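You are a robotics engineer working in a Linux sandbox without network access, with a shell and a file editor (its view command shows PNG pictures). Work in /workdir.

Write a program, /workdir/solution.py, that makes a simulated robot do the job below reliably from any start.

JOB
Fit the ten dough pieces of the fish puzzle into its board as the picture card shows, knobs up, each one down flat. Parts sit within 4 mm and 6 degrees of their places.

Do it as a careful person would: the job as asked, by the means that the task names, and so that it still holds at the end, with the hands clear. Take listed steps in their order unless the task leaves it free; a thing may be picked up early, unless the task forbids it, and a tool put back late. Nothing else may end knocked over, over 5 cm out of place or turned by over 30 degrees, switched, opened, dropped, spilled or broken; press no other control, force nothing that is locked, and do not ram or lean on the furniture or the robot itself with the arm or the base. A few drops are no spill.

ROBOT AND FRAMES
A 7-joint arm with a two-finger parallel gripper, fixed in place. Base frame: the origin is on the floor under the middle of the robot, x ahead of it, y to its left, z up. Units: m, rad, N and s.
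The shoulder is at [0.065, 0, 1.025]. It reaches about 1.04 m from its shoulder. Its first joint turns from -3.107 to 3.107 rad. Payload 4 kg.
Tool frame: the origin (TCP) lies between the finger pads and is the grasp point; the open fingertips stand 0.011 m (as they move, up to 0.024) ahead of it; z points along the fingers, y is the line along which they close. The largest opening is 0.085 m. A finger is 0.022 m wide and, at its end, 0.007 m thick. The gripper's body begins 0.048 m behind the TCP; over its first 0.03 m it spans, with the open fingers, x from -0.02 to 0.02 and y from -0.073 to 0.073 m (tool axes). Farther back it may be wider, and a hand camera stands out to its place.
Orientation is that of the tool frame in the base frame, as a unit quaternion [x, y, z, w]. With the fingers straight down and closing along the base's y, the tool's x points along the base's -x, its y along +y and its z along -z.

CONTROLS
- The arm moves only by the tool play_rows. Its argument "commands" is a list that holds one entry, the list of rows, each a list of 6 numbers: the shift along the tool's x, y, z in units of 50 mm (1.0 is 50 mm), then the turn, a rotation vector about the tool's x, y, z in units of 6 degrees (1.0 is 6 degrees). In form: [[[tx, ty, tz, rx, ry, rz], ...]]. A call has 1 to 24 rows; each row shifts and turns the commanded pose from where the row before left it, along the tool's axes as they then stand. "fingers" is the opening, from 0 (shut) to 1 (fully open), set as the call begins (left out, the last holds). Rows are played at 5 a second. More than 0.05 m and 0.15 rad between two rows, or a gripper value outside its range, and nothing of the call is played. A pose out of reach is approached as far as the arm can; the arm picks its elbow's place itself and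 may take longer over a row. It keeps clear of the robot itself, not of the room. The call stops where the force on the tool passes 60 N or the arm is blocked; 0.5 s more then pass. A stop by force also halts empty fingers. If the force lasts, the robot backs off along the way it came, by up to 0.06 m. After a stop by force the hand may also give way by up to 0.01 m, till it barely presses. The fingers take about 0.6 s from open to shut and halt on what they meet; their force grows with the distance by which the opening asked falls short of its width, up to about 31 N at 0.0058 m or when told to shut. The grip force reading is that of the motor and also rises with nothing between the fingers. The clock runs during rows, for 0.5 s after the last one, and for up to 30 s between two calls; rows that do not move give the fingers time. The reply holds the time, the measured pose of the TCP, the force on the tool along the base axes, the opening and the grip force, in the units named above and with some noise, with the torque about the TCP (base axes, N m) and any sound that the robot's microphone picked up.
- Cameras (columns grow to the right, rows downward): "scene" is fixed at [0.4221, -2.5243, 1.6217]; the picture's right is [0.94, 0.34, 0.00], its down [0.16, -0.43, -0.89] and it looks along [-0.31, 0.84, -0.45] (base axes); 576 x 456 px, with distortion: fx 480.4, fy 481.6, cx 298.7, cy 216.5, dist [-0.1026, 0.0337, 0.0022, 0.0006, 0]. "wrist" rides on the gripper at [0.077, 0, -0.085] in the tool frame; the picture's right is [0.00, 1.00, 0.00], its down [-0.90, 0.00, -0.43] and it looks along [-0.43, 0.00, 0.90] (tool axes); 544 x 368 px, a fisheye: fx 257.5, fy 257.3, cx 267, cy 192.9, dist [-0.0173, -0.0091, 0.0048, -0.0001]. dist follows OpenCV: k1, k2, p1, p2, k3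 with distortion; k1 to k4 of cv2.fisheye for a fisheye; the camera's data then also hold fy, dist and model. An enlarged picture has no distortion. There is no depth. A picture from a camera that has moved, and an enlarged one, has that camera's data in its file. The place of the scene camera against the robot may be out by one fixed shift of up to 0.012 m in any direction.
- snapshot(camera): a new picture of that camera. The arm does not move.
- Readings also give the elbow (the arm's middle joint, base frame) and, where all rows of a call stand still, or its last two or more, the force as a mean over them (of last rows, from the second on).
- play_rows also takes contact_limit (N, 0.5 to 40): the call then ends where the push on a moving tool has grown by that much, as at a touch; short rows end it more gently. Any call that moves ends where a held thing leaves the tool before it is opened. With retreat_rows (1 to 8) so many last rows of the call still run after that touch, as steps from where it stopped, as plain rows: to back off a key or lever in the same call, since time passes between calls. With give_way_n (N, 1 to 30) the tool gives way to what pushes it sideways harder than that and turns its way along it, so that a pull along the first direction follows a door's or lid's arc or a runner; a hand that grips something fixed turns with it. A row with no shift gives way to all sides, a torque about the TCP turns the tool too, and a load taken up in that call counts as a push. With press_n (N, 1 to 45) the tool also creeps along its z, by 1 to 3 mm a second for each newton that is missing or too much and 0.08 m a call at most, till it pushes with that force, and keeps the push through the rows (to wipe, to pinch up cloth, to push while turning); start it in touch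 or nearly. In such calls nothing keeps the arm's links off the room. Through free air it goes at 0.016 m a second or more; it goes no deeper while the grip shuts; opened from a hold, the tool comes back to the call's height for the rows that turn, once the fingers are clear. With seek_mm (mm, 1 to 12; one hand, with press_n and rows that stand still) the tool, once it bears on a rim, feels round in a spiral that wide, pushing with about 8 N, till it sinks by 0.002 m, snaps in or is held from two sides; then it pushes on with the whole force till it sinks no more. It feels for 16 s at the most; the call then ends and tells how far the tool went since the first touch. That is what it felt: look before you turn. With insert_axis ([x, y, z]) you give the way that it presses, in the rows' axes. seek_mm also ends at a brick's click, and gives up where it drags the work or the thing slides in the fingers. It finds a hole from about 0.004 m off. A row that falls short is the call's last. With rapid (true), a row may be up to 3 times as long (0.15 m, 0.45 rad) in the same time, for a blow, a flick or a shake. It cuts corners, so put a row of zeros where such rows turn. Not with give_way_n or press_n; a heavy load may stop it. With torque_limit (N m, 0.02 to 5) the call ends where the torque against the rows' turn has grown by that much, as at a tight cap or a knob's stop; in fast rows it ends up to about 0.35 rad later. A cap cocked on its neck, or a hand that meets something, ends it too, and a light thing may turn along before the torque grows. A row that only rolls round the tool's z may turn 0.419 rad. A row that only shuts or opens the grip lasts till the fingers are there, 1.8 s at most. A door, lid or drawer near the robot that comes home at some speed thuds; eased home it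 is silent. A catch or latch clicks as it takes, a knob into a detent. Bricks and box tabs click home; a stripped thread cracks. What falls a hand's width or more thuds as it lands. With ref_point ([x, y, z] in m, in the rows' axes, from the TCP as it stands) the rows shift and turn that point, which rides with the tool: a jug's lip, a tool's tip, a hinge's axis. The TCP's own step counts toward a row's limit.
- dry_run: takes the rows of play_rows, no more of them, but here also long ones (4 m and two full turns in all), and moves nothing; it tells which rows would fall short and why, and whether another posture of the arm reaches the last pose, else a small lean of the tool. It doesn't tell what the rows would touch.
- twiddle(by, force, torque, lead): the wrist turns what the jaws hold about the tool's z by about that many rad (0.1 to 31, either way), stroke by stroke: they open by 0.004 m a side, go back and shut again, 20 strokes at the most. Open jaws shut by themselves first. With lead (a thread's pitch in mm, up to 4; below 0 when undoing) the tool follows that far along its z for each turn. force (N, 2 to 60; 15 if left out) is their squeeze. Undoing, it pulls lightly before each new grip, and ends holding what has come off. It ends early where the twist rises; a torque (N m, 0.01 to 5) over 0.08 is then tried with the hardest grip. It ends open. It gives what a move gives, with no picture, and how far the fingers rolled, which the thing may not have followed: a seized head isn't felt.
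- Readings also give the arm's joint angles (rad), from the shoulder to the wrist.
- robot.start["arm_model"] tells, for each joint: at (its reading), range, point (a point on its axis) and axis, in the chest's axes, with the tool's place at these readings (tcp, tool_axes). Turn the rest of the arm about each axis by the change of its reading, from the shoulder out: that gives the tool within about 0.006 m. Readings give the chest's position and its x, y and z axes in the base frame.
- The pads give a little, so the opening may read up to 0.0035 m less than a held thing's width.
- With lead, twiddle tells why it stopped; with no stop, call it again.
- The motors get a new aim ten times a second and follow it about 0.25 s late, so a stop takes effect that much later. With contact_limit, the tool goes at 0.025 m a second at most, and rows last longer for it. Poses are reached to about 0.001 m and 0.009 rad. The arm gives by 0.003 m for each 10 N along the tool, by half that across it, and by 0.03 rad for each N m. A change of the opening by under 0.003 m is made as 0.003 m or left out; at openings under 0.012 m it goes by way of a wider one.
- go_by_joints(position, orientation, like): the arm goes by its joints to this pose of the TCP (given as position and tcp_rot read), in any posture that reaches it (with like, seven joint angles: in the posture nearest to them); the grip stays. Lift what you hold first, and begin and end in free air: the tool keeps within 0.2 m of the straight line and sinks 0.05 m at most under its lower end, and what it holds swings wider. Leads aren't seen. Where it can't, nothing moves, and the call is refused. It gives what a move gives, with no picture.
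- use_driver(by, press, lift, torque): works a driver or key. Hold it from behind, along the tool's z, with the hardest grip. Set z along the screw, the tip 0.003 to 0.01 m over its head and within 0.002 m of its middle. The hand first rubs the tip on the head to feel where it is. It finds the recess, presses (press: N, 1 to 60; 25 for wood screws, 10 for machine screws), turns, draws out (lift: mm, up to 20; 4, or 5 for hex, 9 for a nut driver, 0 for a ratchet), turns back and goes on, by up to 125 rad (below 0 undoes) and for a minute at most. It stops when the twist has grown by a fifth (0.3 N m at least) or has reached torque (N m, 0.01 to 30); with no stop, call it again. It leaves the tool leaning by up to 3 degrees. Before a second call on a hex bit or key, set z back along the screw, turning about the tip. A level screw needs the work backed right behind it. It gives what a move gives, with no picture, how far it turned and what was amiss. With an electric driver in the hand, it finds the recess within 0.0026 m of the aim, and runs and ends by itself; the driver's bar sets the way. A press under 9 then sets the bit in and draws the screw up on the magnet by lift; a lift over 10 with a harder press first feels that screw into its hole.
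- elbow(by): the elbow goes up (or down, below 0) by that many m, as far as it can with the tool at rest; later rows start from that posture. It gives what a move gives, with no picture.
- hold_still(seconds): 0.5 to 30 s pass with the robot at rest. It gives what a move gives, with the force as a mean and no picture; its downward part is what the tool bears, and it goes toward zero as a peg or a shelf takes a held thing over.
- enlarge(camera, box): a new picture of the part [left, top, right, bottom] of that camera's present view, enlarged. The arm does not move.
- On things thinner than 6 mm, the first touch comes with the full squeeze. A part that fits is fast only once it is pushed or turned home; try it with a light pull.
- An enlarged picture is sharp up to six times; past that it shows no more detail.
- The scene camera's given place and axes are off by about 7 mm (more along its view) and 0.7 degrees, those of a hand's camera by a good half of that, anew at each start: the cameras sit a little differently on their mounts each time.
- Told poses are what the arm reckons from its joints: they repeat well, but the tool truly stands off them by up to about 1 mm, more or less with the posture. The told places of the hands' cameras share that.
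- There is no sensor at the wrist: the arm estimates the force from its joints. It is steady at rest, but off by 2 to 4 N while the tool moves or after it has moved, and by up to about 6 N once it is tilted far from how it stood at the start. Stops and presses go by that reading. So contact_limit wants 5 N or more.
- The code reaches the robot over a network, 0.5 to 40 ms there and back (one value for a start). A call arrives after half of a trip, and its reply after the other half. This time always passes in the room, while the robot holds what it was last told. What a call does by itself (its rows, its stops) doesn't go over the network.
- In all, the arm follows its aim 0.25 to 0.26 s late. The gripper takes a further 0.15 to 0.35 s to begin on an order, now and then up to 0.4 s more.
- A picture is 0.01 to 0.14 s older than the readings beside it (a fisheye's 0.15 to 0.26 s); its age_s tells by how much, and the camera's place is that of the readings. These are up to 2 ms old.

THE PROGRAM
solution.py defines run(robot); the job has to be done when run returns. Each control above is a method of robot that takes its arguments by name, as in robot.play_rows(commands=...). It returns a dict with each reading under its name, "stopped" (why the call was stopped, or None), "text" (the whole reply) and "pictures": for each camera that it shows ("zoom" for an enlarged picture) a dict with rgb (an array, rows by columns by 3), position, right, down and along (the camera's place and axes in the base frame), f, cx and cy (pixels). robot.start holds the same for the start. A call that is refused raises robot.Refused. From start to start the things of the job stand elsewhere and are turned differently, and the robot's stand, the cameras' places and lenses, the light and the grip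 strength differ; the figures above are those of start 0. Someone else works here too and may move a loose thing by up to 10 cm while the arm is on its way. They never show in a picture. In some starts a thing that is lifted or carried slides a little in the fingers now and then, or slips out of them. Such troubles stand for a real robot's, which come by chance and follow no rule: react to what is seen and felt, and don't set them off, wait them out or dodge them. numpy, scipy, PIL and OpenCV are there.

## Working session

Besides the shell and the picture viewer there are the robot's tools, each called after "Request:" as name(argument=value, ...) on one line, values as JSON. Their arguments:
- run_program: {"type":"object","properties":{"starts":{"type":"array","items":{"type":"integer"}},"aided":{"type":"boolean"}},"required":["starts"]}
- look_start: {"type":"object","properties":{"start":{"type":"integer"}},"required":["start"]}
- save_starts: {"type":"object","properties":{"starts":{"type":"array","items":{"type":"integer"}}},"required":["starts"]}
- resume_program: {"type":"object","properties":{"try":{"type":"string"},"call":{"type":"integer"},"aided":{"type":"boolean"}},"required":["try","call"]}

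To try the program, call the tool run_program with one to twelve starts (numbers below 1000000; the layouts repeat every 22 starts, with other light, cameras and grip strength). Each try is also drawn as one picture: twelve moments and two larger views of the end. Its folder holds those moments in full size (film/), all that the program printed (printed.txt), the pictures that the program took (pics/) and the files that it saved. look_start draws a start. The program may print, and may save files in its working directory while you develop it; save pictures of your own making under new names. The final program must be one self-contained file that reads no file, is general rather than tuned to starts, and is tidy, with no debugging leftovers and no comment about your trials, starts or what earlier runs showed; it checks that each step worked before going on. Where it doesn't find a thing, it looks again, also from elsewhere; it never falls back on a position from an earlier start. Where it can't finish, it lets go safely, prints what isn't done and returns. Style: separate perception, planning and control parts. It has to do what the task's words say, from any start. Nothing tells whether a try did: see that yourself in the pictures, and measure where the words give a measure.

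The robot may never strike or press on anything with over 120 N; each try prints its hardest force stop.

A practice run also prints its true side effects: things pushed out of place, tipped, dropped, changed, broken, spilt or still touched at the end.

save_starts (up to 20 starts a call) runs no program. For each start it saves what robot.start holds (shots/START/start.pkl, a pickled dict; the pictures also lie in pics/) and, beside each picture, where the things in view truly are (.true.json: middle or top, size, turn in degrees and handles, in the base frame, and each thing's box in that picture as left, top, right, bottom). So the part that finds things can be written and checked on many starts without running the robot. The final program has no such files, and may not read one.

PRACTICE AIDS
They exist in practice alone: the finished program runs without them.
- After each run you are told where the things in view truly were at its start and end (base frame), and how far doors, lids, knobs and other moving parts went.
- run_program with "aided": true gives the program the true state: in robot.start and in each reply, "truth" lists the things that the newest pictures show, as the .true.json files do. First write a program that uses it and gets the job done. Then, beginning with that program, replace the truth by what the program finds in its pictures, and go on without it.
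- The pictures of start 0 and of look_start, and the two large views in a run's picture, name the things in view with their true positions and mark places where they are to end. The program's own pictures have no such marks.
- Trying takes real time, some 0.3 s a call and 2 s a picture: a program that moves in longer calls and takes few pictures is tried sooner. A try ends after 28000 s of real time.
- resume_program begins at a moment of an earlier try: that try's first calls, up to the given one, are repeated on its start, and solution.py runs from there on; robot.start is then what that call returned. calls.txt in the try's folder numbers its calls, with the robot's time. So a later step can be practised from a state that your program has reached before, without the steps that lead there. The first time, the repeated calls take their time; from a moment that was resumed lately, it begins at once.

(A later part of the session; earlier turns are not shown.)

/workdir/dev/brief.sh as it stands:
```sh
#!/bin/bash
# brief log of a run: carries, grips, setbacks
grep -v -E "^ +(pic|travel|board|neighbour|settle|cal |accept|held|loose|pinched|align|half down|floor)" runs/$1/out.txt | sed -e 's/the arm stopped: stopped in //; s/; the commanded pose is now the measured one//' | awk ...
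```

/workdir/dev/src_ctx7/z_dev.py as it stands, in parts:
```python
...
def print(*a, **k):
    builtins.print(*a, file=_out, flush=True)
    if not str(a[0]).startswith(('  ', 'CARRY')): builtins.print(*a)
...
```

Request:
run_program(starts=[22,23,24,25,26,27,28,29,30,31,32], aided=false)

```text
start 22: the program ran to its end; ended at 494 s after 465 calls; force stops 0; side effects: none; picture: runs/051_start22/film.png
truly, at the start (base frame, m): puzzle board middle [0.47, 0.435, 0.738], turned -43.0 degrees; puzzle piece middle [0.701, 0.204, 0.747], turned -49.0 degrees; puzzle piece middle [0.408, 0.248, 0.747], turned -160.0 degrees; puzzle piece middle [0.459, 0.137, 0.747], turned 34.0 degrees; puzzle piece middle [0.308, 0.74, 0.747], turned 21.0 degrees; puzzle piece middle [0.532, 0.074, 0.747], turned -75.0 degrees; puzzle piece middle [0.222, 0.676, 0.747], turned 166.0 degrees; puzzle piece middle [0.56, 0.202, 0.747], turned 51.0 degrees; puzzle piece middle [0.213, 0.435, 0.747], turned 80.0 degrees; puzzle piece middle [0.629, 0.29, 0.747], turned -131.0 degrees; puzzle piece middle [0.089, 0.548, 0.747], turned 162.0 degrees
truly, at the end (base frame, m): puzzle board middle [0.47, 0.435, 0.738], turned -43.0 degrees; puzzle piece middle [0.402, 0.5, 0.755], turned -43.0 degrees; puzzle piece middle [0.459, 0.488, 0.755], turned -43.0 degrees; puzzle piece middle [0.422, 0.446, 0.755], turned -42.0 degrees; puzzle piece middle [0.495, 0.452, 0.755], turned -43.0 degrees; puzzle piece middle [0.459, 0.413, 0.755], turned -43.0 degrees; puzzle piece middle [0.509, 0.403, 0.755], turned -43.0 degrees; puzzle piece middle [0.562, 0.388, 0.755], turned -42.0 degrees; puzzle piece middle [0.523, 0.35, 0.755], turned -43.0 degrees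; puzzle piece middle [0.53, 0.479, 0.755], turned -44.0 degrees; puzzle piece middle [0.43, 0.382, 0.755], turned -43.0 degrees; picture card middle [0.612, 0.7, 0.858], turned -44.0 degrees
truly, parts that move: top drawer slides from 0 (shut) to 475 (open) mm: 0 at the start, 0 to 0 on the way, 0 at the end; mini oven door turns from 0 (shut) to 88 (open) degrees: -0 at the start, -0 to -0 on the way, -0 at the end; second drawer slides from 0 (shut) to 475 (open) mm: 0 at the start, 0 to 0 on the way, 0 at the end
The red upper front: it is not where it was.
All ten pieces are down flat in their places.
calls 465 pics 98 real 270 attempts [1, 2, 1, 1, 1, 1, 1, 1, 1, 1]
worst offset [1.66 0.85]

start 23: the program ran to its end; ended at 717 s after 684 calls; force stops 0; side effects: none; picture: runs/051_start23/film.png
truly, at the start (base frame, m): puzzle board middle [0.439, 0.487, 0.738], turned -40.0 degrees; puzzle piece middle [0.577, 0.261, 0.747], turned 6.0 degrees; puzzle piece middle [0.248, 0.331, 0.747], turned 46.0 degrees; puzzle piece middle [0.665, 0.349, 0.747], turned 70.0 degrees; puzzle piece middle [0.43, 0.788, 0.747], turned 71.0 degrees; puzzle piece middle [0.353, 0.295, 0.747], turned 100.0 degrees; puzzle piece middle [0.184, 0.41, 0.747], turned -125.0 degrees; puzzle piece middle [0.467, 0.114, 0.747], turned -101.0 degrees; puzzle piece middle [0.155, 0.551, 0.747], turned -84.0 degrees; puzzle piece middle [0.614, 0.137, 0.747], turned -8.0 degrees; puzzle piece middle [0.105, 0.485, 0.747], turned -139.0 degrees
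truly, at the end (base frame, m): puzzle board middle [0.439, 0.487, 0.738], turned -40.0 degrees; puzzle piece middle [0.368, 0.548, 0.755], turned -40.0 degrees; puzzle piece middle [0.425, 0.536, 0.755], turned -40.0 degrees; puzzle piece middle [0.389, 0.495, 0.755], turned -41.0 degrees; puzzle piece middle [0.463, 0.503, 0.755], turned -40.0 degrees; puzzle piece middle [0.428, 0.463, 0.755], turned -39.0 degrees; puzzle piece middle [0.479, 0.455, 0.755], turned -41.0 degrees; puzzle piece middle [0.532, 0.443, 0.755], turned -40.0 degrees; puzzle piece middle [0.494, 0.403, 0.755], turned -42.0 degrees; puzzle piece middle [0.496, 0.533, 0.755], turned -39.0 degrees; puzzle piece middle [0.105, 0.485, 0.747], turned -139.0 degrees; picture card middle [0.628, 0.641, 0.858], turned -43.0 degrees
truly, parts that move: mini oven door turns from 0 (shut) to 88 (open) degrees: -0 at the start, -0 to -0 on the way, -0 at the end
The yellow head: a move was cut short (stopped in row 15: the held thing left the tool; the commanded pose is now the measured one).
The red belly fin: the arm fell short of its aim.
The red belly fin: the arm fell short of its aim.
The red belly fin: the arm fell short of its aim.
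The red belly fin: the arm fell short of its aim.
The red belly fin: the arm fell short of its aim.
The red belly fin: the arm fell short of its aim.
The red belly fin: the arm fell short of its aim.
The red belly fin: the arm fell short of its aim.
The red belly fin: the arm fell short of its aim.
The red belly fin: the arm fell short of its aim.
The red belly fin: the arm fell short of its aim.
The red belly fin: the arm fell short of its aim.
The pink lower middle: the arm fell short of its aim.
The red upper front: a move was cut short (stopped in row 5: the held thing left the tool; the commanded pose is now the measured one).
The green rear: a move was cut short (stopped in row 4: the held thing left the tool; the commanded pose is now the measured one).
The orange upper middle: it has slid in the fingers.
Not in place: red belly fin.
calls 684 pics 154 real 423 attempts [2, 2, 1, 3, 2, 2, 1, 1, 1, 12]
worst offset [1.64 1.83]

start 24: the program ran to its end; ended at 697 s after 623 calls; force stops 0; side effects: none; picture: runs/051_start24/film.png
truly, at the start (base frame, m): puzzle board middle [0.528, 0.396, 0.738], turned -45.0 degrees; puzzle piece middle [0.875, 0.388, 0.747], turned 4.0 degrees; puzzle piece middle [0.35, 0.307, 0.747], turned 23.0 degrees; puzzle piece middle [0.617, 0.046, 0.747], turned 63.0 degrees; puzzle piece middle [0.315, 0.521, 0.747], turned -139.0 degrees; puzzle piece middle [0.654, 0.213, 0.747], turned 73.0 degrees; puzzle piece middle [0.318, 0.658, 0.747], turned -100.0 degrees; puzzle piece middle [0.495, 0.159, 0.747], turned 127.0 degrees; puzzle piece middle [0.258, 0.432, 0.747], turned 109.0 degrees; puzzle piece middle [0.788, 0.274, 0.747], turned -100.0 degrees; puzzle piece middle [0.152, 0.495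, 0.747], turned -107.0 degrees
truly, at the end (base frame, m): puzzle board middle [0.528, 0.396, 0.738], turned -45.0 degrees; puzzle piece middle [0.463, 0.463, 0.755], turned -45.0 degrees; puzzle piece middle [0.518, 0.447, 0.755], turned -45.0 degrees; puzzle piece middle [0.479, 0.409, 0.755], turned -45.0 degrees; puzzle piece middle [0.553, 0.411, 0.755], turned -45.0 degrees; puzzle piece middle [0.515, 0.375, 0.755], turned -44.0 degrees; puzzle piece middle [0.564, 0.362, 0.755], turned -44.0 degrees; puzzle piece middle [0.616, 0.346, 0.755], turned -44.0 degrees; puzzle piece middle [0.576, 0.307, 0.755], turned -44.0 degrees; puzzle piece middle [0.588, 0.438, 0.755], turned -45.0 degrees; puzzle piece middle [0.485, 0.342, 0.755], turned -45.0 degrees; picture card middle [0.723, 0.617, 0.858], turned -53.0 degrees
The orange lower tail: a move was cut short (stopped in row 8: the held thing left the tool; the commanded pose is now the measured one).
The orange lower tail: a move was cut short (the held thing left the tool; the commanded pose is now the measured one).
The orange lower tail: a move was cut short (stopped in row 4: the held thing left the tool; the commanded pose is now the measured one).
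The orange lower tail: a move was cut short (stopped in row 4: the held thing left the tool; the commanded pose is now the measured one).
The yellow head: a move was cut short (stopped in row 5: the held thing left the tool; the commanded pose is now the measured one).
All ten pieces are down flat in their places.
calls 622 pics 122 real 383 attempts [3, 1, 1, 1, 1, 1, 1, 6, 1, 1]
worst offset [1.57 1.05]

start 25: the program ran to its end; ended at 638 s after 599 calls; force stops 0; side effects: none; picture: runs/051_start25/film.png
truly, at the start (base frame, m): puzzle board middle [0.448, 0.428, 0.738], turned -43.0 degrees; puzzle piece middle [0.683, 0.2, 0.747], turned 110.0 degrees; puzzle piece middle [0.205, 0.418, 0.747], turned 116.0 degrees; puzzle piece middle [0.544, 0.109, 0.747], turned -32.0 degrees; puzzle piece middle [0.219, 0.738, 0.747], turned -114.0 degrees; puzzle piece middle [0.374, 0.223, 0.747], turned 7.0 degrees; puzzle piece middle [0.182, 0.619, 0.747], turned -59.0 degrees; puzzle piece middle [0.718, 0.426, 0.747], turned -52.0 degrees; puzzle piece middle [0.25, 0.516, 0.747], turned -53.0 degrees; puzzle piece middle [0.557, 0.234, 0.747], turned 68.0 degrees; puzzle piece middle [0.112, 0.442, 0.747], turned 22.0 degrees
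truly, at the end (base frame, m): puzzle board middle [0.448, 0.428, 0.738], turned -43.0 degrees; puzzle piece middle [0.38, 0.492, 0.755], turned -43.0 degrees; puzzle piece middle [0.436, 0.48, 0.755], turned -43.0 degrees; puzzle piece middle [0.398, 0.439, 0.755], turned -42.0 degrees; puzzle piece middle [0.472, 0.444, 0.755], turned -42.0 degrees; puzzle piece middle [0.435, 0.405, 0.755], turned -42.0 degrees; puzzle piece middle [0.486, 0.395, 0.755], turned -42.0 degrees; puzzle piece middle [0.538, 0.379, 0.755], turned -42.0 degrees; puzzle piece middle [0.5, 0.34, 0.755], turned -43.0 degrees; puzzle piece middle [0.507, 0.472, 0.755], turned -42.0 degrees; puzzle piece middle [0.407, 0.371, 0.755], turned -42.0 degrees; picture card middle [0.557, 0.673, 0.858], turned -45.0 degrees
truly, parts that move: top drawer slides from 0 (shut) to 475 (open) mm: 0 at the start, 0 to 0 on the way, 0 at the end; mini oven door turns from 0 (shut) to 88 (open) degrees: -0 at the start, -0 to -0 on the way, -0 at the end
The green rear: a move was cut short (stopped in row 19: the held thing left the tool; the commanded pose is now the measured one).
The orange lower tail: it is not where it was.
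The orange lower tail: a move was cut short (stopped in row 8: the held thing left the tool; the commanded pose is now the measured one).
The red upper front: a move was cut short (stopped in row 5: the held thing left the tool; the commanded pose is now the measured one).
The red upper front: a move was cut short (stopped in row 7: the held thing left the tool; the commanded pose is now the measured one).
All ten pieces are down flat in their places.
calls 599 pics 118 real 346 attempts [1, 3, 1, 1, 1, 3, 1, 3, 1, 1]
worst offset [1.87 1.72]

start 26: the program ran to its end; ended at 664 s after 577 calls; force stops 0; side effects: none; picture: runs/051_start26/film.png
truly, at the start (base frame, m): puzzle board middle [0.527, 0.379, 0.738], turned -49.0 degrees; puzzle piece middle [0.737, 0.216, 0.747], turned -64.0 degrees; puzzle piece middle [0.338, 0.282, 0.747], turned 103.0 degrees; puzzle piece middle [0.53, 0.07, 0.747], turned -162.0 degrees; puzzle piece middle [0.371, 0.67, 0.747], turned 55.0 degrees; puzzle piece middle [0.444, 0.168, 0.747], turned -35.0 degrees; puzzle piece middle [0.359, 0.532, 0.747], turned 140.0 degrees; puzzle piece middle [0.667, 0.021, 0.747], turned 113.0 degrees; puzzle piece middle [0.284, 0.565, 0.747], turned -37.0 degrees; puzzle piece middle [0.583, 0.134, 0.747], turned 147.0 degrees; puzzle piece middle [0.248, 0.437, 0.747], turned 35.0 degrees
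truly, at the end (base frame, m): puzzle board middle [0.527, 0.379, 0.738], turned -49.0 degrees; puzzle piece middle [0.467, 0.451, 0.755], turned -49.0 degrees; puzzle piece middle [0.523, 0.431, 0.755], turned -49.0 degrees; puzzle piece middle [0.481, 0.394, 0.755], turned -49.0 degrees; puzzle piece middle [0.554, 0.393, 0.755], turned -49.0 degrees; puzzle piece middle [0.515, 0.357, 0.755], turned -49.0 degrees; puzzle piece middle [0.562, 0.342, 0.755], turned -48.0 degrees; puzzle piece middle [0.613, 0.322, 0.755], turned -48.0 degrees; puzzle piece middle [0.569, 0.288, 0.755], turned -49.0 degrees; puzzle piece middle [0.591, 0.417, 0.755], turned -49.0 degrees; puzzle piece middle [0.482, 0.328, 0.755], turned -49.0 degrees; picture card middle [0.7, 0.582, 0.858], turned -49.0 degrees
truly, parts that move: mini oven door turns from 0 (shut) to 88 (open) degrees: -0 at the start, -0 to -0 on the way, -0 at the end
The orange lower tail: a move was cut short (stopped in row 20: the held thing left the tool; the commanded pose is now the measured one).
The yellow head: a move was cut short (stopped in row 17: the held thing left the tool; the commanded pose is now the measured one).
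All ten pieces are down flat in their places.
calls 577 pics 122 real 369 attempts [3, 1, 1, 1, 1, 1, 1, 3, 1, 1]
worst offset [1.74 0.69]

start 27: the program ran to its end; ended at 765 s after 715 calls; force stops 0; side effects: none; picture: runs/051_start27/film.png
truly, at the start (base frame, m): puzzle board middle [0.409, 0.431, 0.738], turned -39.0 degrees; puzzle piece middle [0.687, 0.291, 0.747], turned 32.0 degrees; puzzle piece middle [0.256, 0.311, 0.747], turned -154.0 degrees; puzzle piece middle [0.221, 0.674, 0.747], turned 41.0 degrees; puzzle piece middle [0.466, 0.073, 0.747], turned -111.0 degrees; puzzle piece middle [0.233, 0.548, 0.747], turned -53.0 degrees; puzzle piece middle [0.522, 0.187, 0.747], turned -25.0 degrees; puzzle piece middle [0.164, 0.42, 0.747], turned -148.0 degrees; puzzle piece middle [0.34, 0.227, 0.747], turned -60.0 degrees; puzzle piece middle [0.035, 0.512, 0.747], turned -44.0 degrees
truly, at the end (base frame, m): puzzle board middle [0.409, 0.431, 0.738], turned -39.0 degrees; puzzle piece middle [0.337, 0.491, 0.755], turned -39.0 degrees; puzzle piece middle [0.394, 0.482, 0.755], turned -40.0 degrees; puzzle piece middle [0.36, 0.44, 0.755], turned -39.0 degrees; puzzle piece middle [0.431, 0.448, 0.755], turned -39.0 degrees; puzzle piece middle [0.397, 0.408, 0.755], turned -39.0 degrees; puzzle piece middle [0.449, 0.402, 0.755], turned -38.0 degrees; puzzle piece middle [0.502, 0.389, 0.755], turned -39.0 degrees; puzzle piece middle [0.467, 0.348, 0.755], turned -39.0 degrees; puzzle piece middle [0.463, 0.478, 0.755], turned -39.0 degrees; puzzle piece middle [0.373, 0.373, 0.755], turned -39.0 degrees; picture card middle [0.621, 0.604, 0.858], turned -40.0 degrees
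truly, parts that move: top drawer slides from 0 (shut) to 475 (open) mm: 0 at the start, 0 to 0 on the way, 0 at the end; mini oven door turns from 0 (shut) to 88 (open) degrees: -0 at the start, -0 to -0 on the way, -0 at the end
The green rear: a move was cut short (stopped in row 13: the held thing left the tool; the commanded pose is now the measured one).
The purple upper tail: a move was cut short (stopped in row 11: the held thing left the tool; the commanded pose is now the measured one).
The yellow head: a move was cut short (stopped in row 5: the held thing left the tool; the commanded pose is now the measured one).
The orange lower tail: a move was cut short (stopped in row 5: the held thing left the tool; the commanded pose is now the measured one).
The red upper front: a move was cut short (stopped in row 4: the held thing left the tool; the commanded pose is now the measured one).
The blue lower front: a move was cut short (stopped in row 5: the held thing left the tool; the commanded pose is now the measured one).
The red upper front: a move was cut short (stopped in row 5: the held thing left the tool; the commanded pose is now the measured one).
The red upper front: a move was cut short (stopped in row 1: the held thing left the tool; the commanded pose is now the measured one).
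The blue lower front: a move was cut short (stopped in row 8: the held thing left the tool; the commanded pose is now the measured one).
All ten pieces are down flat in their places.
calls 715 pics 131 real 393 attempts [2, 4, 3, 1, 1, 2, 3, 2, 1, 1]
worst offset [2.38 1.21]

start 28: the program ran to its end; ended at 905 s after 876 calls; force stops 0; side effects: none; picture: runs/051_start28/film.png
truly, at the start (base frame, m): puzzle board middle [0.491, 0.424, 0.738], turned -43.0 degrees; puzzle piece middle [0.616, 0.219, 0.747], turned 117.0 degrees; puzzle piece middle [0.325, 0.316, 0.747], turned -142.0 degrees; puzzle piece middle [0.576, 0.034, 0.747], turned 97.0 degrees; puzzle piece middle [0.391, 0.656, 0.747], turned 138.0 degrees; puzzle piece middle [0.431, 0.216, 0.747], turned 147.0 degrees; puzzle piece middle [0.276, 0.626, 0.747], turned 180.0 degrees; puzzle piece middle [0.472, 0.132, 0.747], turned 71.0 degrees; puzzle piece middle [0.247, 0.258, 0.747], turned 17.0 degrees; puzzle piece middle [0.659, 0.125, 0.747], turned 124.0 degrees; puzzle piece middle [0.212, 0.434, 0.747], turned -30.0 degrees
truly, at the end (base frame, m): puzzle board middle [0.491, 0.424, 0.738], turned -43.0 degrees; puzzle piece middle [0.423, 0.49, 0.755], turned -44.0 degrees; puzzle piece middle [0.479, 0.476, 0.755], turned -43.0 degrees; puzzle piece middle [0.441, 0.436, 0.755], turned -43.0 degrees; puzzle piece middle [0.514, 0.44, 0.755], turned -46.0 degrees; puzzle piece middle [0.478, 0.401, 0.755], turned -45.0 degrees; puzzle piece middle [0.527, 0.39, 0.755], turned -44.0 degrees; puzzle piece middle [0.58, 0.376, 0.755], turned -43.0 degrees; puzzle piece middle [0.541, 0.337, 0.755], turned -44.0 degrees; puzzle piece middle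 [0.548, 0.467, 0.755], turned -42.0 degrees; puzzle piece middle [0.449, 0.369, 0.755], turned -43.0 degrees; picture card middle [0.691, 0.585, 0.858], turned -37.0 degrees
The yellow head: a move was cut short (stopped in row 5: the held thing left the tool; the commanded pose is now the measured one).
The yellow head: a move was cut short (stopped in row 5: the held thing left the tool; the commanded pose is now the measured one).
The blue top fin: a move was cut short (stopped in row 10: the held thing left the tool; the commanded pose is now the measured one).
The blue top fin: a move was cut short (stopped in row 10: the held thing left the tool; the commanded pose is now the measured one).
The orange lower tail: it has slid in the fingers.
While recovering, a move was cut short (the held thing left the tool; the commanded pose is now the measured one).
The orange upper middle: a move was cut short (stopped in row 12: the held thing left the tool; the commanded pose is now the measured one).
The orange upper middle: a move was cut short (stopped in row 13: the held thing left the tool; the commanded pose is now the measured one).
The orange upper middle: a move was cut short (stopped in row 1: the held thing left the tool; the commanded pose is now the measured one).
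The orange upper middle: the grip is too weak.
The blue top fin: it is not where it was.
The blue top fin: it is not where it was.
The blue top fin: it is not where it was.
All ten pieces are down flat in their places.
calls 876 pics 173 real 471 attempts [3, 1, 1, 7, 1, 1, 1, 2, 6, 1]
worst offset [2.99 2.26]

start 29: the program ran to its end; ended at 588 s after 555 calls; force stops 0; side effects: none; picture: runs/051_start29/film.png
truly, at the start (base frame, m): puzzle board middle [0.517, 0.386, 0.738], turned -45.0 degrees; puzzle piece middle [0.773, 0.268, 0.747], turned 106.0 degrees; puzzle piece middle [0.407, 0.206, 0.747], turned -114.0 degrees; puzzle piece middle [0.558, 0.067, 0.747], turned 64.0 degrees; puzzle piece middle [0.467, 0.628, 0.747], turned 42.0 degrees; puzzle piece middle [0.663, 0.133, 0.747], turned 6.0 degrees; puzzle piece middle [0.288, 0.542, 0.747], turned -48.0 degrees; puzzle piece middle [0.237, 0.459, 0.747], turned 35.0 degrees; puzzle piece middle [0.477, 0.102, 0.747], turned 34.0 degrees; puzzle piece middle [0.347, 0.646, 0.747], turned -86.0 degrees
truly, at the end (base frame, m): puzzle board middle [0.517, 0.386, 0.738], turned -45.0 degrees; puzzle piece middle [0.452, 0.451, 0.755], turned -44.0 degrees; puzzle piece middle [0.509, 0.437, 0.755], turned -45.0 degrees; puzzle piece middle [0.471, 0.398, 0.755], turned -45.0 degrees; puzzle piece middle [0.543, 0.401, 0.755], turned -45.0 degrees; puzzle piece middle [0.506, 0.363, 0.755], turned -44.0 degrees; puzzle piece middle [0.555, 0.353, 0.755], turned -45.0 degrees; puzzle piece middle [0.606, 0.335, 0.755], turned -44.0 degrees; puzzle piece middle [0.566, 0.299, 0.755], turned -44.0 degrees; puzzle piece middle [0.578, 0.427, 0.755], turned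 -44.0 degrees; puzzle piece middle [0.475, 0.332, 0.755], turned -45.0 degrees; picture card middle [0.744, 0.537, 0.858], turned -45.0 degrees
truly, parts that move: top drawer slides from 0 (shut) to 475 (open) mm: 0 at the start, 0 to 0 on the way, 0 at the end; mini oven door turns from 0 (shut) to 88 (open) degrees: -0 at the start, -0 to -0 on the way, -0 at the end; second drawer slides from 0 (shut) to 475 (open) mm: 0 at the start, 0 to 0 on the way, 0 at the end
The green rear: a move was cut short (stopped in row 10: the held thing left the tool; the commanded pose is now the measured one).
The orange upper middle: a move was cut short (stopped in row 5: the held thing left the tool; the commanded pose is now the measured one).
The pink lower middle: a move was cut short (stopped in row 1: the held thing left the tool; the commanded pose is now the measured one).
The blue lower front: a move was cut short (stopped in row 7: the held thing left the tool; the commanded pose is now the measured one).
All ten pieces are down flat in their places.
calls 555 pics 106 real 312 attempts [1, 1, 2, 2, 2, 2, 1, 1, 1, 1]
worst offset [2.2  1.52]

start 30: the program ran to its end; ended at 686 s after 631 calls; force stops 0; side effects: none; picture: runs/051_start30/film.png
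truly, at the start (base frame, m): puzzle board middle [0.504, 0.394, 0.738], turned -48.0 degrees; puzzle piece middle [0.769, 0.308, 0.747], turned -122.0 degrees; puzzle piece middle [0.347, 0.291, 0.747], turned -165.0 degrees; puzzle piece middle [0.665, 0.04, 0.747], turned 44.0 degrees; puzzle piece middle [0.434, 0.704, 0.747], turned 154.0 degrees; puzzle piece middle [0.408, 0.183, 0.747], turned 102.0 degrees; puzzle piece middle [0.225, 0.508, 0.747], turned -62.0 degrees; puzzle piece middle [0.492, 0.118, 0.747], turned 171.0 degrees; puzzle piece middle [0.239, 0.349, 0.747], turned -14.0 degrees; puzzle piece middle [0.692, 0.226, 0.747], turned 180.0 degrees; puzzle piece middle [0.347, 0.556, 0.747], turned -110.0 degrees
truly, at the end (base frame, m): puzzle board middle [0.504, 0.394, 0.738], turned -48.0 degrees; puzzle piece middle [0.443, 0.464, 0.755], turned -49.0 degrees; puzzle piece middle [0.498, 0.446, 0.755], turned -48.0 degrees; puzzle piece middle [0.456, 0.41, 0.755], turned -49.0 degrees; puzzle piece middle [0.53, 0.408, 0.755], turned -48.0 degrees; puzzle piece middle [0.49, 0.372, 0.755], turned -48.0 degrees; puzzle piece middle [0.539, 0.358, 0.755], turned -48.0 degrees; puzzle piece middle [0.589, 0.338, 0.755], turned -48.0 degrees; puzzle piece middle [0.548, 0.304, 0.755], turned -48.0 degrees; puzzle piece middle [0.567, 0.432, 0.755], turned -47.0 degrees; puzzle piece middle [0.458, 0.343, 0.755], turned -47.0 degrees; picture card middle [0.774, 0.54, 0.858], turned -45.0 degrees
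The green rear: a move was cut short (stopped in row 1: the held thing left the tool; the commanded pose is now the measured one).
The orange lower tail: a move was cut short (stopped in row 7: the held thing left the tool; the commanded pose is now the measured one).
The red upper front: a move was cut short (stopped in row 1: the held thing left the tool; the commanded pose is now the measured one).
The orange upper middle: a move was cut short (stopped in row 1: the held thing left the tool; the commanded pose is now the measured one).
The orange upper middle: a move was cut short (stopped in row 8: the held thing left the tool; the commanded pose is now the measured one).
The orange upper middle: a move was cut short (stopped in row 5: the held thing left the tool; the commanded pose is now the measured one).
The orange upper middle: a move was cut short (the held thing left the tool; the commanded pose is now the measured one).
The orange upper middle: a move was cut short (stopped in row 4: the held thing left the tool; the commanded pose is now the measured one).
The orange upper middle: a move was cut short (stopped in row 1: the held thing left the tool; the commanded pose is now the measured one).
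All ten pieces are down flat in their places.
calls 631 pics 121 real 372 attempts [1, 2, 1, 7, 1, 2, 1, 2, 1, 1]
worst offset [1.68 1.22]

start 31: the program ran to its end; ended at 641 s after 618 calls; force stops 0; side effects: none; picture: runs/051_start31/film.png
truly, at the start (base frame, m): puzzle board middle [0.407, 0.435, 0.738], turned -41.0 degrees; puzzle piece middle [0.655, 0.313, 0.747], turned -98.0 degrees; puzzle piece middle [0.145, 0.509, 0.747], turned -28.0 degrees; puzzle piece middle [0.467, 0.196, 0.747], turned -68.0 degrees; puzzle piece middle [0.299, 0.722, 0.747], turned -36.0 degrees; puzzle piece middle [0.34, 0.235, 0.747], turned -147.0 degrees; puzzle piece middle [0.093, 0.63, 0.747], turned 110.0 degrees; puzzle piece middle [0.48, 0.073, 0.747], turned 112.0 degrees; puzzle piece middle [0.135, 0.384, 0.747], turned -103.0 degrees; puzzle piece middle [0.559, 0.142, 0.747], turned 32.0 degrees; puzzle piece middle [0.087, 0.453, 0.747], turned 44.0 degrees; picture card middle [0.595, 0.619, 0.858], turned -40.0 degrees
truly, at the end (base frame, m): puzzle board middle [0.407, 0.435, 0.738], turned -41.0 degrees; puzzle piece middle [0.336, 0.498, 0.755], turned -41.0 degrees; puzzle piece middle [0.394, 0.486, 0.755], turned -41.0 degrees; puzzle piece middle [0.358, 0.446, 0.755], turned -42.0 degrees; puzzle piece middle [0.43, 0.452, 0.755], turned -41.0 degrees; puzzle piece middle [0.395, 0.414, 0.755], turned -40.0 degrees; puzzle piece middle [0.446, 0.405, 0.755], turned -40.0 degrees; puzzle piece middle [0.499, 0.39, 0.755], turned -39.0 degrees; puzzle piece middle [0.461, 0.35, 0.755], turned -40.0 degrees; puzzle piece middle [0.464, 0.481, 0.755], turned -42.0 degrees; puzzle piece middle [0.367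, 0.379, 0.755], turned -41.0 degrees; picture card middle [0.595, 0.619, 0.858], turned -40.0 degrees
The red upper front: it is not where it was.
The blue lower front: a move was cut short (stopped in row 7: the held thing left the tool; the commanded pose is now the measured one).
The red belly fin: a move was cut short (stopped in row 5: the held thing left the tool; the commanded pose is now the measured one).
The orange lower tail: a move was cut short (stopped in row 8: the held thing left the tool; the commanded pose is now the measured one).
The pink lower middle: a move was cut short (stopped in row 5: the held thing left the tool; the commanded pose is now the measured one).
The orange lower tail: it has slid in the fingers.
The pink lower middle: a move was cut short (stopped in row 6: the held thing left the tool; the commanded pose is now the measured one).
All ten pieces are down flat in their places.
calls 618 pics 120 real 337 attempts [1, 2, 2, 1, 3, 1, 1, 3, 1, 2]
worst offset [2.14 1.88]

start 32: the program ran to its end; ended at 502 s after 478 calls; force stops 0; side effects: none; picture: runs/051_start32/film.png
truly, at the start (base frame, m): puzzle board middle [0.558, 0.403, 0.738], turned -46.0 degrees; puzzle piece middle [0.318, 0.487, 0.747], turned 147.0 degrees; puzzle piece middle [0.545, 0.143, 0.747], turned 26.0 degrees; puzzle piece middle [0.35, 0.685, 0.747], turned 69.0 degrees; puzzle piece middle [0.441, 0.239, 0.747], turned -15.0 degrees; puzzle piece middle [0.292, 0.313, 0.747], turned -71.0 degrees; puzzle piece middle [0.721, 0.245, 0.747], turned 56.0 degrees; puzzle piece middle [0.238, 0.561, 0.747], turned 172.0 degrees; puzzle piece middle [0.643, 0.107, 0.747], turned -107.0 degrees; puzzle piece middle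 [0.392, 0.59, 0.747], turned -26.0 degrees
truly, at the end (base frame, m): puzzle board middle [0.558, 0.403, 0.738], turned -46.0 degrees; puzzle piece middle [0.494, 0.47, 0.755], turned -46.0 degrees; puzzle piece middle [0.55, 0.455, 0.755], turned -47.0 degrees; puzzle piece middle [0.51, 0.415, 0.755], turned -46.0 degrees; puzzle piece middle [0.583, 0.416, 0.755], turned -45.0 degrees; puzzle piece middle [0.545, 0.381, 0.755], turned -46.0 degrees; puzzle piece middle [0.594, 0.367, 0.755], turned -46.0 degrees; puzzle piece middle [0.645, 0.349, 0.755], turned -46.0 degrees; puzzle piece middle [0.604, 0.313, 0.755], turned -46.0 degrees; puzzle piece middle [0.619, 0.442, 0.755], turned -46.0 degrees; puzzle piece middle [0.515, 0.35, 0.755], turned -46.0 degrees; picture card middle [0.661, 0.644, 0.858], turned -40.0 degrees
The pink lower middle: a move was cut short (stopped in row 10: the held thing left the tool; the commanded pose is now the measured one).
All ten pieces are down flat in their places.
calls 478 pics 98 real 273 attempts [1, 1, 1, 1, 2, 1, 1, 1, 1, 1]
worst offset [2.1  1.15]
```

```bash
cd /workdir; cat dev/ev.py; python dev/ev.py '051*' | tail -30; dev/brief.sh 051_start27 40
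```

```text
import glob,sys,re,numpy as np
rows=[]
for pat in sys.argv[1:]:
  for d in sorted(glob.glob('runs/'+pat)):
    try: L=open(d+'/out.txt').read().split('\n')
    except: continue
    for i,l in enumerate(L):
        w=l.split()
        if w[:1]==['pinch'] and len(w)==4:
            n=L[i+1].split(); ev=n[0]=='STOP' or (n[0]=='steady' and (float(n[2])>9 or float(n[2])<0.7)) or float(w[3])>10
            rows.append((d[5:],float(w[1]),float(w[2])*1e3,float(w[3]),ev, float(n[2]) if n[0]=='steady' else np.nan))
import collections
by=collections.defaultdict(list)
for r in rows: by[r[0]].append(r)
for k,v in by.items():
    v=[r for r in v if r[1]>10.8]
    print(k,' '.join(f"{r[3]:.1f}{'*' if r[4] else ''}" for r in v)[:150])
R=[r for r in rows if r[1]>10.8]
for lo,hi in ((0,3.5),(3.5,4),(4,4.3),(4.3,4.6),(4.6,5),(5,6),(6,10),(10,99)):
    s=[r[4] for r in R if lo<=r[3]<hi]; print(lo,hi,sum(s),len(s))
051_start22 
051_start23 5.8 5.5 6.3
051_start24 6.4 6.3 7.8 6.2 5.1 17.0* 17.0* 3.7
051_start25 5.7* 5.3 6.4 5.1 6.2 7.5* 4.7 5.1
051_start26 
051_start27 9.0 6.0 6.0 5.5 6.4 5.1 6.6* 4.7
051_start28 5.8 4.9 7.7 6.4 5.3 4.9 5.3 6.9 7.3 4.1* 3.6*
051_start29 4.8 4.9
051_start30 6.7 5.7 6.9 6.8 4.2 3.0
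051_start31 5.4 8.7* 6.3 4.5 5.7 5.3 5.4 6.8 9.2* 4.3* 5.6
051_start32 6.0
0 3.5 0 1
3.5 4 1 2
4 4.3 1 2
4.3 4.6 1 2
4.6 5 0 6
5 6 1 18
6 10 4 25
10 99 2 2
1 
1    find board 0.81 0.97 531
1    mount [-0.43 -0.5   4.46 -0.11 -0.13  0.06] [0.409 0.43  0.731] 0.53
1 CARRY green rear 0.0 16 False t 58.2 | pinch 10.8 0.0125 9.2
1    STOP 0.0176 2.2 [-1.6, -1.7, -1.8] [0.2332, 0.5468, 0.7751]
1 The green rear: a move was cut short (stopped in row 13: the held thing left the tool). |c 1.00 163+40
1 CARRY purple upper tail 0.1 16 False t 78.8 | pinch 10.8 0.0125 4.7 | steady 0.012 3.9
1    STOP 0.0104 0.0 [-0.9, 0.1, -1.3] [0.5004, 0.3832, 0.833]
1 The purple upper tail: a move was cut short (stopped in row 11: the held thing left the tool).
1 CARRY purple upper tail 5.1 16 True t 112.2 | pinch 10.77 0.0125 5.2 | steady 0.012 4.2 |c 0.98 124+40
1 CARRY yellow head 0.2 16 False t 155.3 | pinch 10.83 0.0125 9.0 | steady 0.0116 5.6
1    STOP 0.0099 0.1 [-0.9, 0.7, -1.9] [0.6893, 0.2904, 0.8318]
1 The yellow head: a move was cut short (stopped in row 5: the held thing left the tool).
1 CARRY yellow head 0.2 16 False t 177.7 | pinch 11.28 0.0127 6.0 | steady 0.012 3.3 |c 0.99 169+37
1 CARRY orange upper middle 0.2 16 False t 221.6 | pinch 11.07 0.0127 6.0 | steady 0.012 3.6 |c 0.88 128+38
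1 CARRY purple upper tail 0.2 16 False t 262.3 | pinch 10.95 0.0125 5.5 | steady 0.012 3.0 |c 0.98 124+40
1 CARRY green rear 0.4 8 False t 297.7 | pinch 10.65 0.012 7.9 | steady 0.0116 5.4
1    slid [ 0.92  0.06 -1.52  0.65 -0.22 -0.26  0.19] 0.86 83+0 |c 1.00 163+40
1 CARRY red belly fin 1.0 8 False t 349.0 | pinch 11.07 0.0125 6.4 | steady 0.012 4.4 |c 0.99 111+40
1 CARRY blue top fin 1.1 16 False t 390.5 | pinch 11.19 0.012 5.1 | steady 0.0116 3.1
1    slid [ 1.83 -0.04 -1.22 -0.26  3.23 -2.45 -0.48] 1.00 64+0
1    slid [ 1.07  0.01 -0.77  0.82  0.44 -0.87  0.12] 0.83 52+0 |c 1.00 82+40
1 CARRY orange lower tail 1.6 8 False t 428.1 | pinch 10.92 0.0116 6.6
1    STOP 0.0204 1.2 [-1.0, 0.7, -1.0] [0.1653, 0.4159, 0.7748]
1 The orange lower tail: a move was cut short (stopped in row 5: the held thing left the tool). |c 0.98 126+30
1 CARRY pink lower middle 1.8 8 False t 450.4 | pinch 10.92 0.0125 4.7 | steady 0.012 3.3
1    slid [-0.61 -0.06 -0.27  0.22 -1.69 -0.17  0.31] 0.78 70+0 |c 0.87 131+39
1 CARRY red upper front 1.9 8 False t 499.3 | pinch 10.71 0.012 8.5
1    STOP 0.0209 0.1 [-1.4, -0.2, -0.6] [0.2543, 0.3115, 0.7747]
1 The red upper front: a move was cut short (stopped in row 4: the held thing left the tool). |c 0.93 133+35
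1 CARRY orange lower tail 2.0 0 False t 515.1 | pinch 10.71 0.0125 9.4 | steady 0.0116 2.7 |c 0.95 121+30
1 CARRY blue lower front 2.0 32 False t 559.0 | pinch 10.32 0.0116 11.2
1    STOP 0.0153 2.3 [0.3, 0.4, -0.4] [0.6117, 0.1353, 0.7754]
1 The blue lower front: a move was cut short (stopped in row 5: the held thing left the tool). |c 0.94 144+40
1 CARRY red upper front 2.8 8 False t 585.0 | pinch 9.87 0.0112 12.3
1    STOP 0.0108 4.4 [0.1, 1.4, -0.5] [0.2547, 0.3099, 0.7749]
1 The red upper front: a move was cut short (stopped in row 5: the held thing left the tool). |c 0.93 133+35
1 CARRY red upper front 2.9 -10 False t 602.5
1    STOP 0.02 0.0 [-1.7, 0.3, -0.2] [0.255, 0.3111, 0.7748]
1 The red upper front: a move was cut short (stopped in row 1: the held thing left the tool). |c 0.91 130+35
```

```bash
cd /workdir; cat > dev/ev3.py <<'E'
import glob,sys,numpy as np
for pat in sys.argv[1:]:
  for d in sorted(glob.glob('runs/'+pat)):
    try: L=open(d+'/out.txt').read().split('\n')
    except: continue
    o=[]
    for i,l in enumerate(L):
        w=l.split()
        if w[:1]==['pinch'] and len(w)==4:
            n=L[i+1].split(); ev=n[0]=='STOP' or (n[0]=='steady' and (float(n[2])>9 or float(n[2])<0.7))
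            o.append(f"{float(w[1]):.1f}:{float(w[3]):.1f}"+('*' if ev else f">{float(n[2]):.1f}"))
        if w[:1]==['STOP'] and L[i-1].split()[0]!='pinch': o.append('S%.0f'%(float(w[1])*1e3))
    print(d[5:],' '.join(o)[:330])
E
python dev/ev3.py '045*' '051*'
```

```text
045_start0 10.8:7.1>4.0 10.8:6.8>5.1 11.1:6.3>4.2 S10 11.2:7.0>3.6 11.1:5.2>3.7 11.0:4.6>3.4 10.8:7.3>4.8 11.0:6.9>4.1 11.1:5.3>3.4 S21 10.9:2.8>3.4 10.7:8.6* 10.7:6.2>4.5 S12 10.9:5.7>3.5 10.7:7.6>4.8 10.9:7.2>3.6 10.8:5.4>3.6 10.7:6.0>4.7 S11 S20 10.9:4.7>4.1 S10 10.7:6.3>3.8 10.9:7.0>4.4 11.0:5.1>4.1 11.1:4.1>3.4 10.9:7.6>4.5
045_start13 10.8:5.5>3.3 S11 10.6:5.6>3.5 10.4:5.3>4.0 10.4:6.2>4.3 10.5:5.4>4.2 10.6:7.5>4.7 S10 10.8:7.2>4.6 11.0:4.7* 11.0:6.0* S10 11.0:5.4>3.9 10.9:6.7>4.2 9.3:5.3>2.5 9.3:3.3>2.1 S11 11.0:4.9>3.6 10.9:5.0>3.4 S12 10.7:4.7>3.9 S10 10.7:6.6>4.4 10.8:8.1>4.2 S10 10.9:6.1* 10.2:4.2>3.1 10.9:7.0>3.2 8.1:5.6>3.1 10.6:6.6>4.0
045_start17 10.8:1.8* 10.8:7.2>3.6 10.7:5.7>3.5 10.4:4.1>2.9 10.5:7.0>4.6 10.7:6.6>3.8 10.7:7.7>4.3 10.7:6.0>4.5 S12 10.9:5.2>3.1 10.6:6.8>3.7 10.5:5.3>4.0
045_start18 10.8:6.7>3.7 10.7:6.2>4.0 10.7:4.8>3.3 10.5:5.6>2.8 10.1:7.7>5.3 10.5:5.0>3.5 10.4:6.0>3.7 10.3:4.6>3.3 10.1:5.0>3.0 9.8:7.9>6.1
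045_start19 10.8:5.3>3.9 10.8:7.9>4.4 10.9:4.9>4.3 11.0:4.8>4.0 11.0:5.0>3.2 10.7:0.1* 9.2:14.7>7.7 10.7:7.6* 10.7:8.1* 10.7:6.6>4.5 10.9:5.7>4.6 11.1:5.3>4.3 S16 10.3:3.7>2.1 11.2:4.7>2.6
045_start20 10.8:4.9>2.9 10.5:4.8>3.8 10.4:6.6>3.9 10.4:5.0>3.4 10.2:5.9>3.8 10.1:6.5>3.9 10.1:6.5>3.9 10.1:8.3>4.5 10.2:5.0>3.5 10.1:5.7>4.3
045_start21 10.8:5.0>3.3 10.6:5.2>3.4 10.4:6.0>3.9 10.4:6.1>3.9 10.3:4.9>3.4 10.2:6.1>4.2 10.2:4.9>4.2 10.3:4.8>3.5 10.1:6.1>4.3 S9 10.2:4.7>4.0 10.2:5.8>4.0 10.2:6.0>4.5
051_start22 10.8:6.1>3.8 10.7:6.1>4.2 10.8:6.7>3.9 10.8:5.6>3.5 10.6:6.4>4.2 10.7:6.2>3.6 10.6:4.5>3.3 10.3:6.2>4.1 10.4:5.2>2.9 10.1:9.6>5.7
051_start23 10.8:5.1* 10.8:6.7>4.2 10.9:5.8>3.9 10.8:5.5>4.0 10.8:6.3>3.7 10.7:5.1>3.3 10.5:5.6>3.5 S11 10.4:4.9>3.1 10.1:7.7>5.5 S9 10.6:6.2>3.4 10.4:4.9>3.5 10.2:6.6>4.3 10.3:6.3>3.6 10.2:5.3>4.0
051_start24 10.8:6.8>4.4 10.9:6.4>3.8 10.9:6.3>2.7 10.5:8.0>5.2 10.8:7.8>4.2 10.9:6.2>3.8 S10 10.8:5.1>3.7 S12 10.7:8.4>5.1 11.1:17.0* 11.1:17.0* 11.1:3.7>2.8 10.7:4.4>2.3 10.3:7.0>4.5 10.4:5.8>4.6 S10 10.6:7.5>4.2 10.7:7.6>4.8
051_start25 10.8:6.2>2.9 S11 10.5:9.4>5.5 10.9:5.7* 10.9:5.3>3.7 10.8:6.4>4.0 10.8:5.1>3.8 10.8:6.5>4.4 10.9:6.2>4.4 S10 11.0:7.5* 11.0:4.7>2.4 10.6:10.2>5.6 11.0:5.1>2.9 10.7:6.3>4.3 10.8:5.1>3.9 10.7:6.8>4.1
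051_start26 10.8:3.9>2.9 S11 10.5:5.4>3.2 S10 10.2:4.4>3.1 10.0:5.8>4.3 10.1:5.8>4.2 10.1:5.1>3.5 10.0:6.2>3.7 9.9:6.2>4.9 10.1:4.7>3.9 10.1:5.2>3.7 10.0:4.8>3.4 9.8:6.2>3.6 9.7:6.4>5.2
051_start27 10.8:9.2* 10.8:4.7>3.9 S10 10.8:5.2>4.2 10.8:9.0>5.6 S10 11.3:6.0>3.3 11.1:6.0>3.6 10.9:5.5>3.0 10.7:7.9>5.4 11.1:6.4>4.4 11.2:5.1>3.1 10.9:6.6* 10.9:4.7>3.3 10.7:8.5* 10.7:9.4>2.7 10.3:11.2* 9.9:12.3* S20 10.1:5.9>4.3 10.3:7.3* 9.4:5.9>4.5
051_start28 10.8:5.1>3.8 10.7:8.8>4.3 S10 10.8:5.8>5.1 S10 11.2:4.9>3.2 10.9:7.7>4.4 11.0:6.4>3.7 10.9:5.3>3.7 10.9:4.9>3.5 S11 10.7:7.2* 10.7:4.8>4.4 10.8:5.3>3.7 10.7:8.2>5.1 11.1:6.9>4.0 S10 11.1:7.3>4.9 11.3:4.1* 11.3:3.6* S19 9.3:3.9>3.0 10.5:4.0>1.8 10.0:4.3>2.6 9.9:4.4>2.8
051_start29 10.8:5.5* 10.8:5.3>4.1 10.8:4.8>3.7 10.7:5.8>3.6 S10 10.6:5.7>3.3 10.4:6.2>4.0 S10 10.4:6.8>4.2 10.5:6.2>3.8 10.4:10.5* 10.4:7.1>4.6 10.6:7.3>5.2 10.9:4.9>2.6 10.5:5.7>3.6 10.4:9.4>6.7
051_start30 10.8:5.7>5.0 S12 11.1:6.7>4.3 11.2:5.7>2.9 10.9:6.9>4.5 11.0:6.8>3.3 10.8:7.1* S13 10.8:4.9>3.4 10.6:7.5>5.4 11.0:4.2>3.7 10.9:3.0>2.8 S12 10.6:7.6* 10.2:6.0* 9.4:9.9>6.5 S10 10.4:10.4* S12 10.0:5.1>3.7
051_start31 10.8:6.1>4.3 10.9:5.4>4.3 11.0:8.7* 11.0:6.3>3.9 10.9:4.5>4.0 10.9:5.7>4.4 S10 11.1:5.3>4.5 11.2:5.4>3.5 11.1:6.8>3.7 11.0:9.2* 11.0:4.3* 11.0:5.6>3.3 10.8:5.8>3.1 10.8:3.6>3.5 10.6:10.3* 9.1:6.3>3.6
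051_start32 10.8:5.0>4.1 10.8:6.0>3.7 10.7:6.7>3.8 10.7:5.0>3.7 10.6:8.8>4.7 10.8:6.2>3.8 10.7:4.8>4.2 10.8:6.5* 10.8:2.7>3.3 10.6:8.1>3.6 10.5:7.2>4.6
```

```bash
cd /workdir; ls -lt dev/e*.py | head -12 | awk '{print $5,$8,$9}'; for f in e22 e23 e24 e25; do echo "== $f"; cat dev/$f.py | cut -c1-200 | head -30; done; cat dev/ev2.sh
```

```text
602 05:35 dev/ev3.py
1694 04:04 dev/e25.py
908 04:04 dev/ev.py
2047 03:57 dev/e24.py
1473 03:52 dev/e23.py
1322 02:42 dev/e22.py
921 02:28 dev/e21.py
1443 01:52 dev/e20.py
477 01:48 dev/edit.py
1392 01:26 dev/e19.py
1141 01:21 dev/e18.py
1640 01:19 dev/e17.py
== e22
import time
def run(robot):
    J=Job(robot); A=J.arm; pl=J.planner; W={}; rng=np.random.default_rng(int(abs(robot.start['position'][0])*1e4))
    def truth():
        class T: truth=robot.enlarge(camera='wrist',box=[200,100,340,300])['truth']
        upd(T,W)
    A.fingers(OPEN); J.go(pl.facing(pl.around(45*DEG,0.45,1.1),0,0.2))
    class T: truth=robot.snapshot(camera='wrist')['truth']
    upd(T,W)
    for i in range(10):
        if i not in W or not 0.36<pl.radius(W[i][:3,3])<0.76: continue
        J.go(pl.facing(knob_of(W[i]),0,12*DEG).raised(0.03)); truth()
        for turned,op in zip((0,50,-50,90,25,-25,70,-70),rng.permutation([28,34,40,46,52,28,34,40,46,52])):
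            a=pl.facing(knob_of(W[i]),turned*DEG,8*DEG)
            if not np.isfinite(pl.strain(a)): continue
            A.follow([a.raised(0.02)],0.03,7*DEG); A.fingers(op*MM); A.settle(a); t=A.readings['t']; ev=0
            try:
                A.fingers(11.05*MM); r=A.readings; A.rest(2.4)
            except Setback: ev=1; r=A.readings
            log(i,op,ev,round(r['t']-t,1),r['grip_width'],r['grip_force'],A.readings['grip_width'],A.readings['grip_force'])
            for _ in range(3):
                try: A.fingers(OPEN); A.follow([a.raised(0.02)],0.01,7*DEG); break
                except Setback: pass
            if ev: break
== e23
def run(robot):
    J=Job(robot); A=J.arm; pl=J.planner; S=J.scene
    J.find_work(); J.calibrate(); J.search(S.missing())
    R=lambda:'%.1f/%.1f f%s'%(A.opening()*1e3,A.readings['grip_force'],np.round(A.readings['force'],0))
    for n,p in enumerate(list(S.loose)):
        pose=S.loose[p]; tilt=(0,16,30)[n%3]*DEG; ask=(11.0,11.6,10.5)[n//3%3]*MM
        a=min((pl.facing(knob_of(pose),t*DEG,tilt) for t in (0,60,-60)),key=pl.strain)
        if pl.strain(a)>6: continue
        try:
            J.go(a.raised(SPOT_HEIGHT)); A.fingers(OPEN)
            S.track_loose(J.look(pose[:3,3]+PIECE_TOP*UP,0.07),p,3); pose=S.loose[p]; a=a.at(knob_of(pose))
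            S.pinched[p]=a.pose()[:3,1]@pose[:3,:3]
            A.settle(a.raised(20*MM),0.5*MM); A.fingers(ask); A.rest(2); s=[R()]
            for h in (14,11,8,4,0):
                A.follow([a.raised(h*MM)],1*MM,2*DEG); s.append(R())
            A.rest(3); s.append(R())
            v=J.look(pose[:3,3]+PIECE_TOP*UP,0.065); cv2.imwrite('w%d.png'%n,np.uint8(np.clip(v.rgb[...,::-1],0,255)))
            A.follow([a.raised(0.02)],5*MM,2*DEG); s.append(R()); A.settle(a.raised(.5*MM))
        except Setback as e: s.append(str(e)[:70]+R())
        log(p.name,round(tilt/DEG),ask*1e3,' | '.join(s))
        try: J.release(); J.inspect(p,pose)
        except Setback as e: log(e)
        if p in S.loose: log('    moved',np.round(difference(S.loose[p],pose)*K,1),'shape',np.round(np.linalg.eigvalsh(S.shapes[p][:3,:3]),3))
== e24
SEED=1
def run(robot):
    J=Job(robot); A=J.arm; pl=J.planner; W={}; rng=np.random.default_rng(SEED)
    def truth():
        class T: truth=robot.enlarge(camera='wrist',box=[200,100,340,300])['truth']
        upd(T,W)
    A.fingers(OPEN); A.rest(0.2*SEED)
    for az in (45,20,70):
        J.go(pl.facing(pl.around(az*DEG,0.45,1.1),0,0.2))
        class T: truth=robot.snapshot(camera='wrist')['truth']
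        upd(T,W)
    f=lambda mm: float(mm*MM/FULL_OPENING)
    wig=lambda n: [[0,0,0,0,0,0.01*(-1)**k] for k in range(n)]
    for i in range(10):
        if i not in W or not 0.3<pl.radius(W[i][:3,3])<0.82: continue
        J.go(pl.facing(knob_of(W[i]),0,12*DEG).raised(0.03)); truth()
        for turned,m in zip((0,50,-50,25,-25,70,-70,10,-10,35,-35,60),np.r_[rng.permutation(6),rng.permutation(6)]):
            a=pl.facing(knob_of(W[i]),turned*DEG,(8 if pl.radius(W[i][:3,3])<0.7 else 28)*DEG)
            if not np.isfinite(pl.strain(a)): continue
            try: A.follow([a.raised(0.02)],0.03,7*DEG); A.settle(a)
            except Setback: continue
            t=A.readings['t']; ev=0; r=A.readings
            try:
                if m==0: A.fingers(11.05*MM); r=A.readings; A.rest(3)
                if m==1: A.fingers(9.8*MM); r=A.readings; A.rest(3)
                if m==2: A.rest(4.6,fingers=f(11.05)); r=A.readings
                if m==3: A.fingers(11.05*MM); r=A.readings; A.command(robot.hold_still,seconds=3.5)
                if m==4: A.play(wig(6),fingers=f(11.05)); r=A.readings; A.play(wig(16))
                if m==5: A.fingers(12.1*MM); r=A.readings; A.rest(3)
            except Setback: ev=1
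== e25
SEED=2
def run(robot):
    J=Job(robot); A=J.arm; pl=J.planner; W={}; rng=np.random.default_rng(SEED)
    def truth():
        class T: truth=robot.enlarge(camera='wrist',box=[200,100,340,300])['truth']
        upd(T,W)
    A.fingers(OPEN); A.rest(0.2*SEED)
    for az in (45,20,70):
        J.go(pl.facing(pl.around(az*DEG,0.45,1.1),0,0.2))
        class T: truth=robot.snapshot(camera='wrist')['truth']
        upd(T,W)
    f=lambda mm: float(mm*MM/FULL_OPENING)
    wig=lambda n: [[0,0,0,0,0,0.01*(-1)**k] for k in range(n)]
    for i in range(10):
        if i not in W or not 0.3<pl.radius(W[i][:3,3])<0.82: continue
        J.go(pl.facing(knob_of(W[i]),0,12*DEG).raised(0.03)); truth()
        for turned,m in zip((0,50,-50,25,-25,70,-70,10,-10,35,-35,60),np.r_[rng.permutation(6),rng.permutation(6)]):
            a=pl.facing(knob_of(W[i]),turned*DEG,(8 if pl.radius(W[i][:3,3])<0.7 else 28)*DEG)
            if not np.isfinite(pl.strain(a)): continue
            try: A.follow([a.raised(0.02)],0.03,7*DEG); A.settle(a)
            except Setback: continue
            t=A.readings['t']; ev=0; r=A.readings
            try:
                A.fingers((11.05,10.4,9.8,9.2,10.4,9.8)[m]*MM); r=A.readings; A.rest(3)
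            except Setback: ev=1
            e=A.readings
            log(i,(11.05,10.4,9.8,9.2,10.4,9.8)[m],ev,round(r['t']-t,1),r['grip_width'],r['grip_force'],round(e['t']-t,1),e['grip_width'],e['grip_force'])
            for _ in range(3):
                try: A.fingers(OPEN); A.follow([a.raised(0.02)],0.01,7*DEG); break
                except Setback: pass
for r in runs/$1*; do echo $r; awk '{e=($3==1||$6>14||$9>14||$9<0.8); n[$2]++; k[$2]+=e; if(!e){f[$2]+=$9; g[$2]+=$6; w[$2]+=$8; c[$2]++; if($6>mx[$2])mx[$2]=$6; if($9>mx[$2])mx[$2]=$9} else s=s" ["$1" "$2" "$5*1000"/"$6" "$8*1000"/"$9"]"} END{for(m in n) printf "  %s: %d/%d first %.1f max %.1f steady %.1f w %.1f\n", m,k[m],n[m],g[m]/(c[m]+1e-9),mx[m],f[m]/(c[m]+1e-9),1000*w[m]/(c[m]+1e-9); print s}' $r/out.txt | sort; done
```

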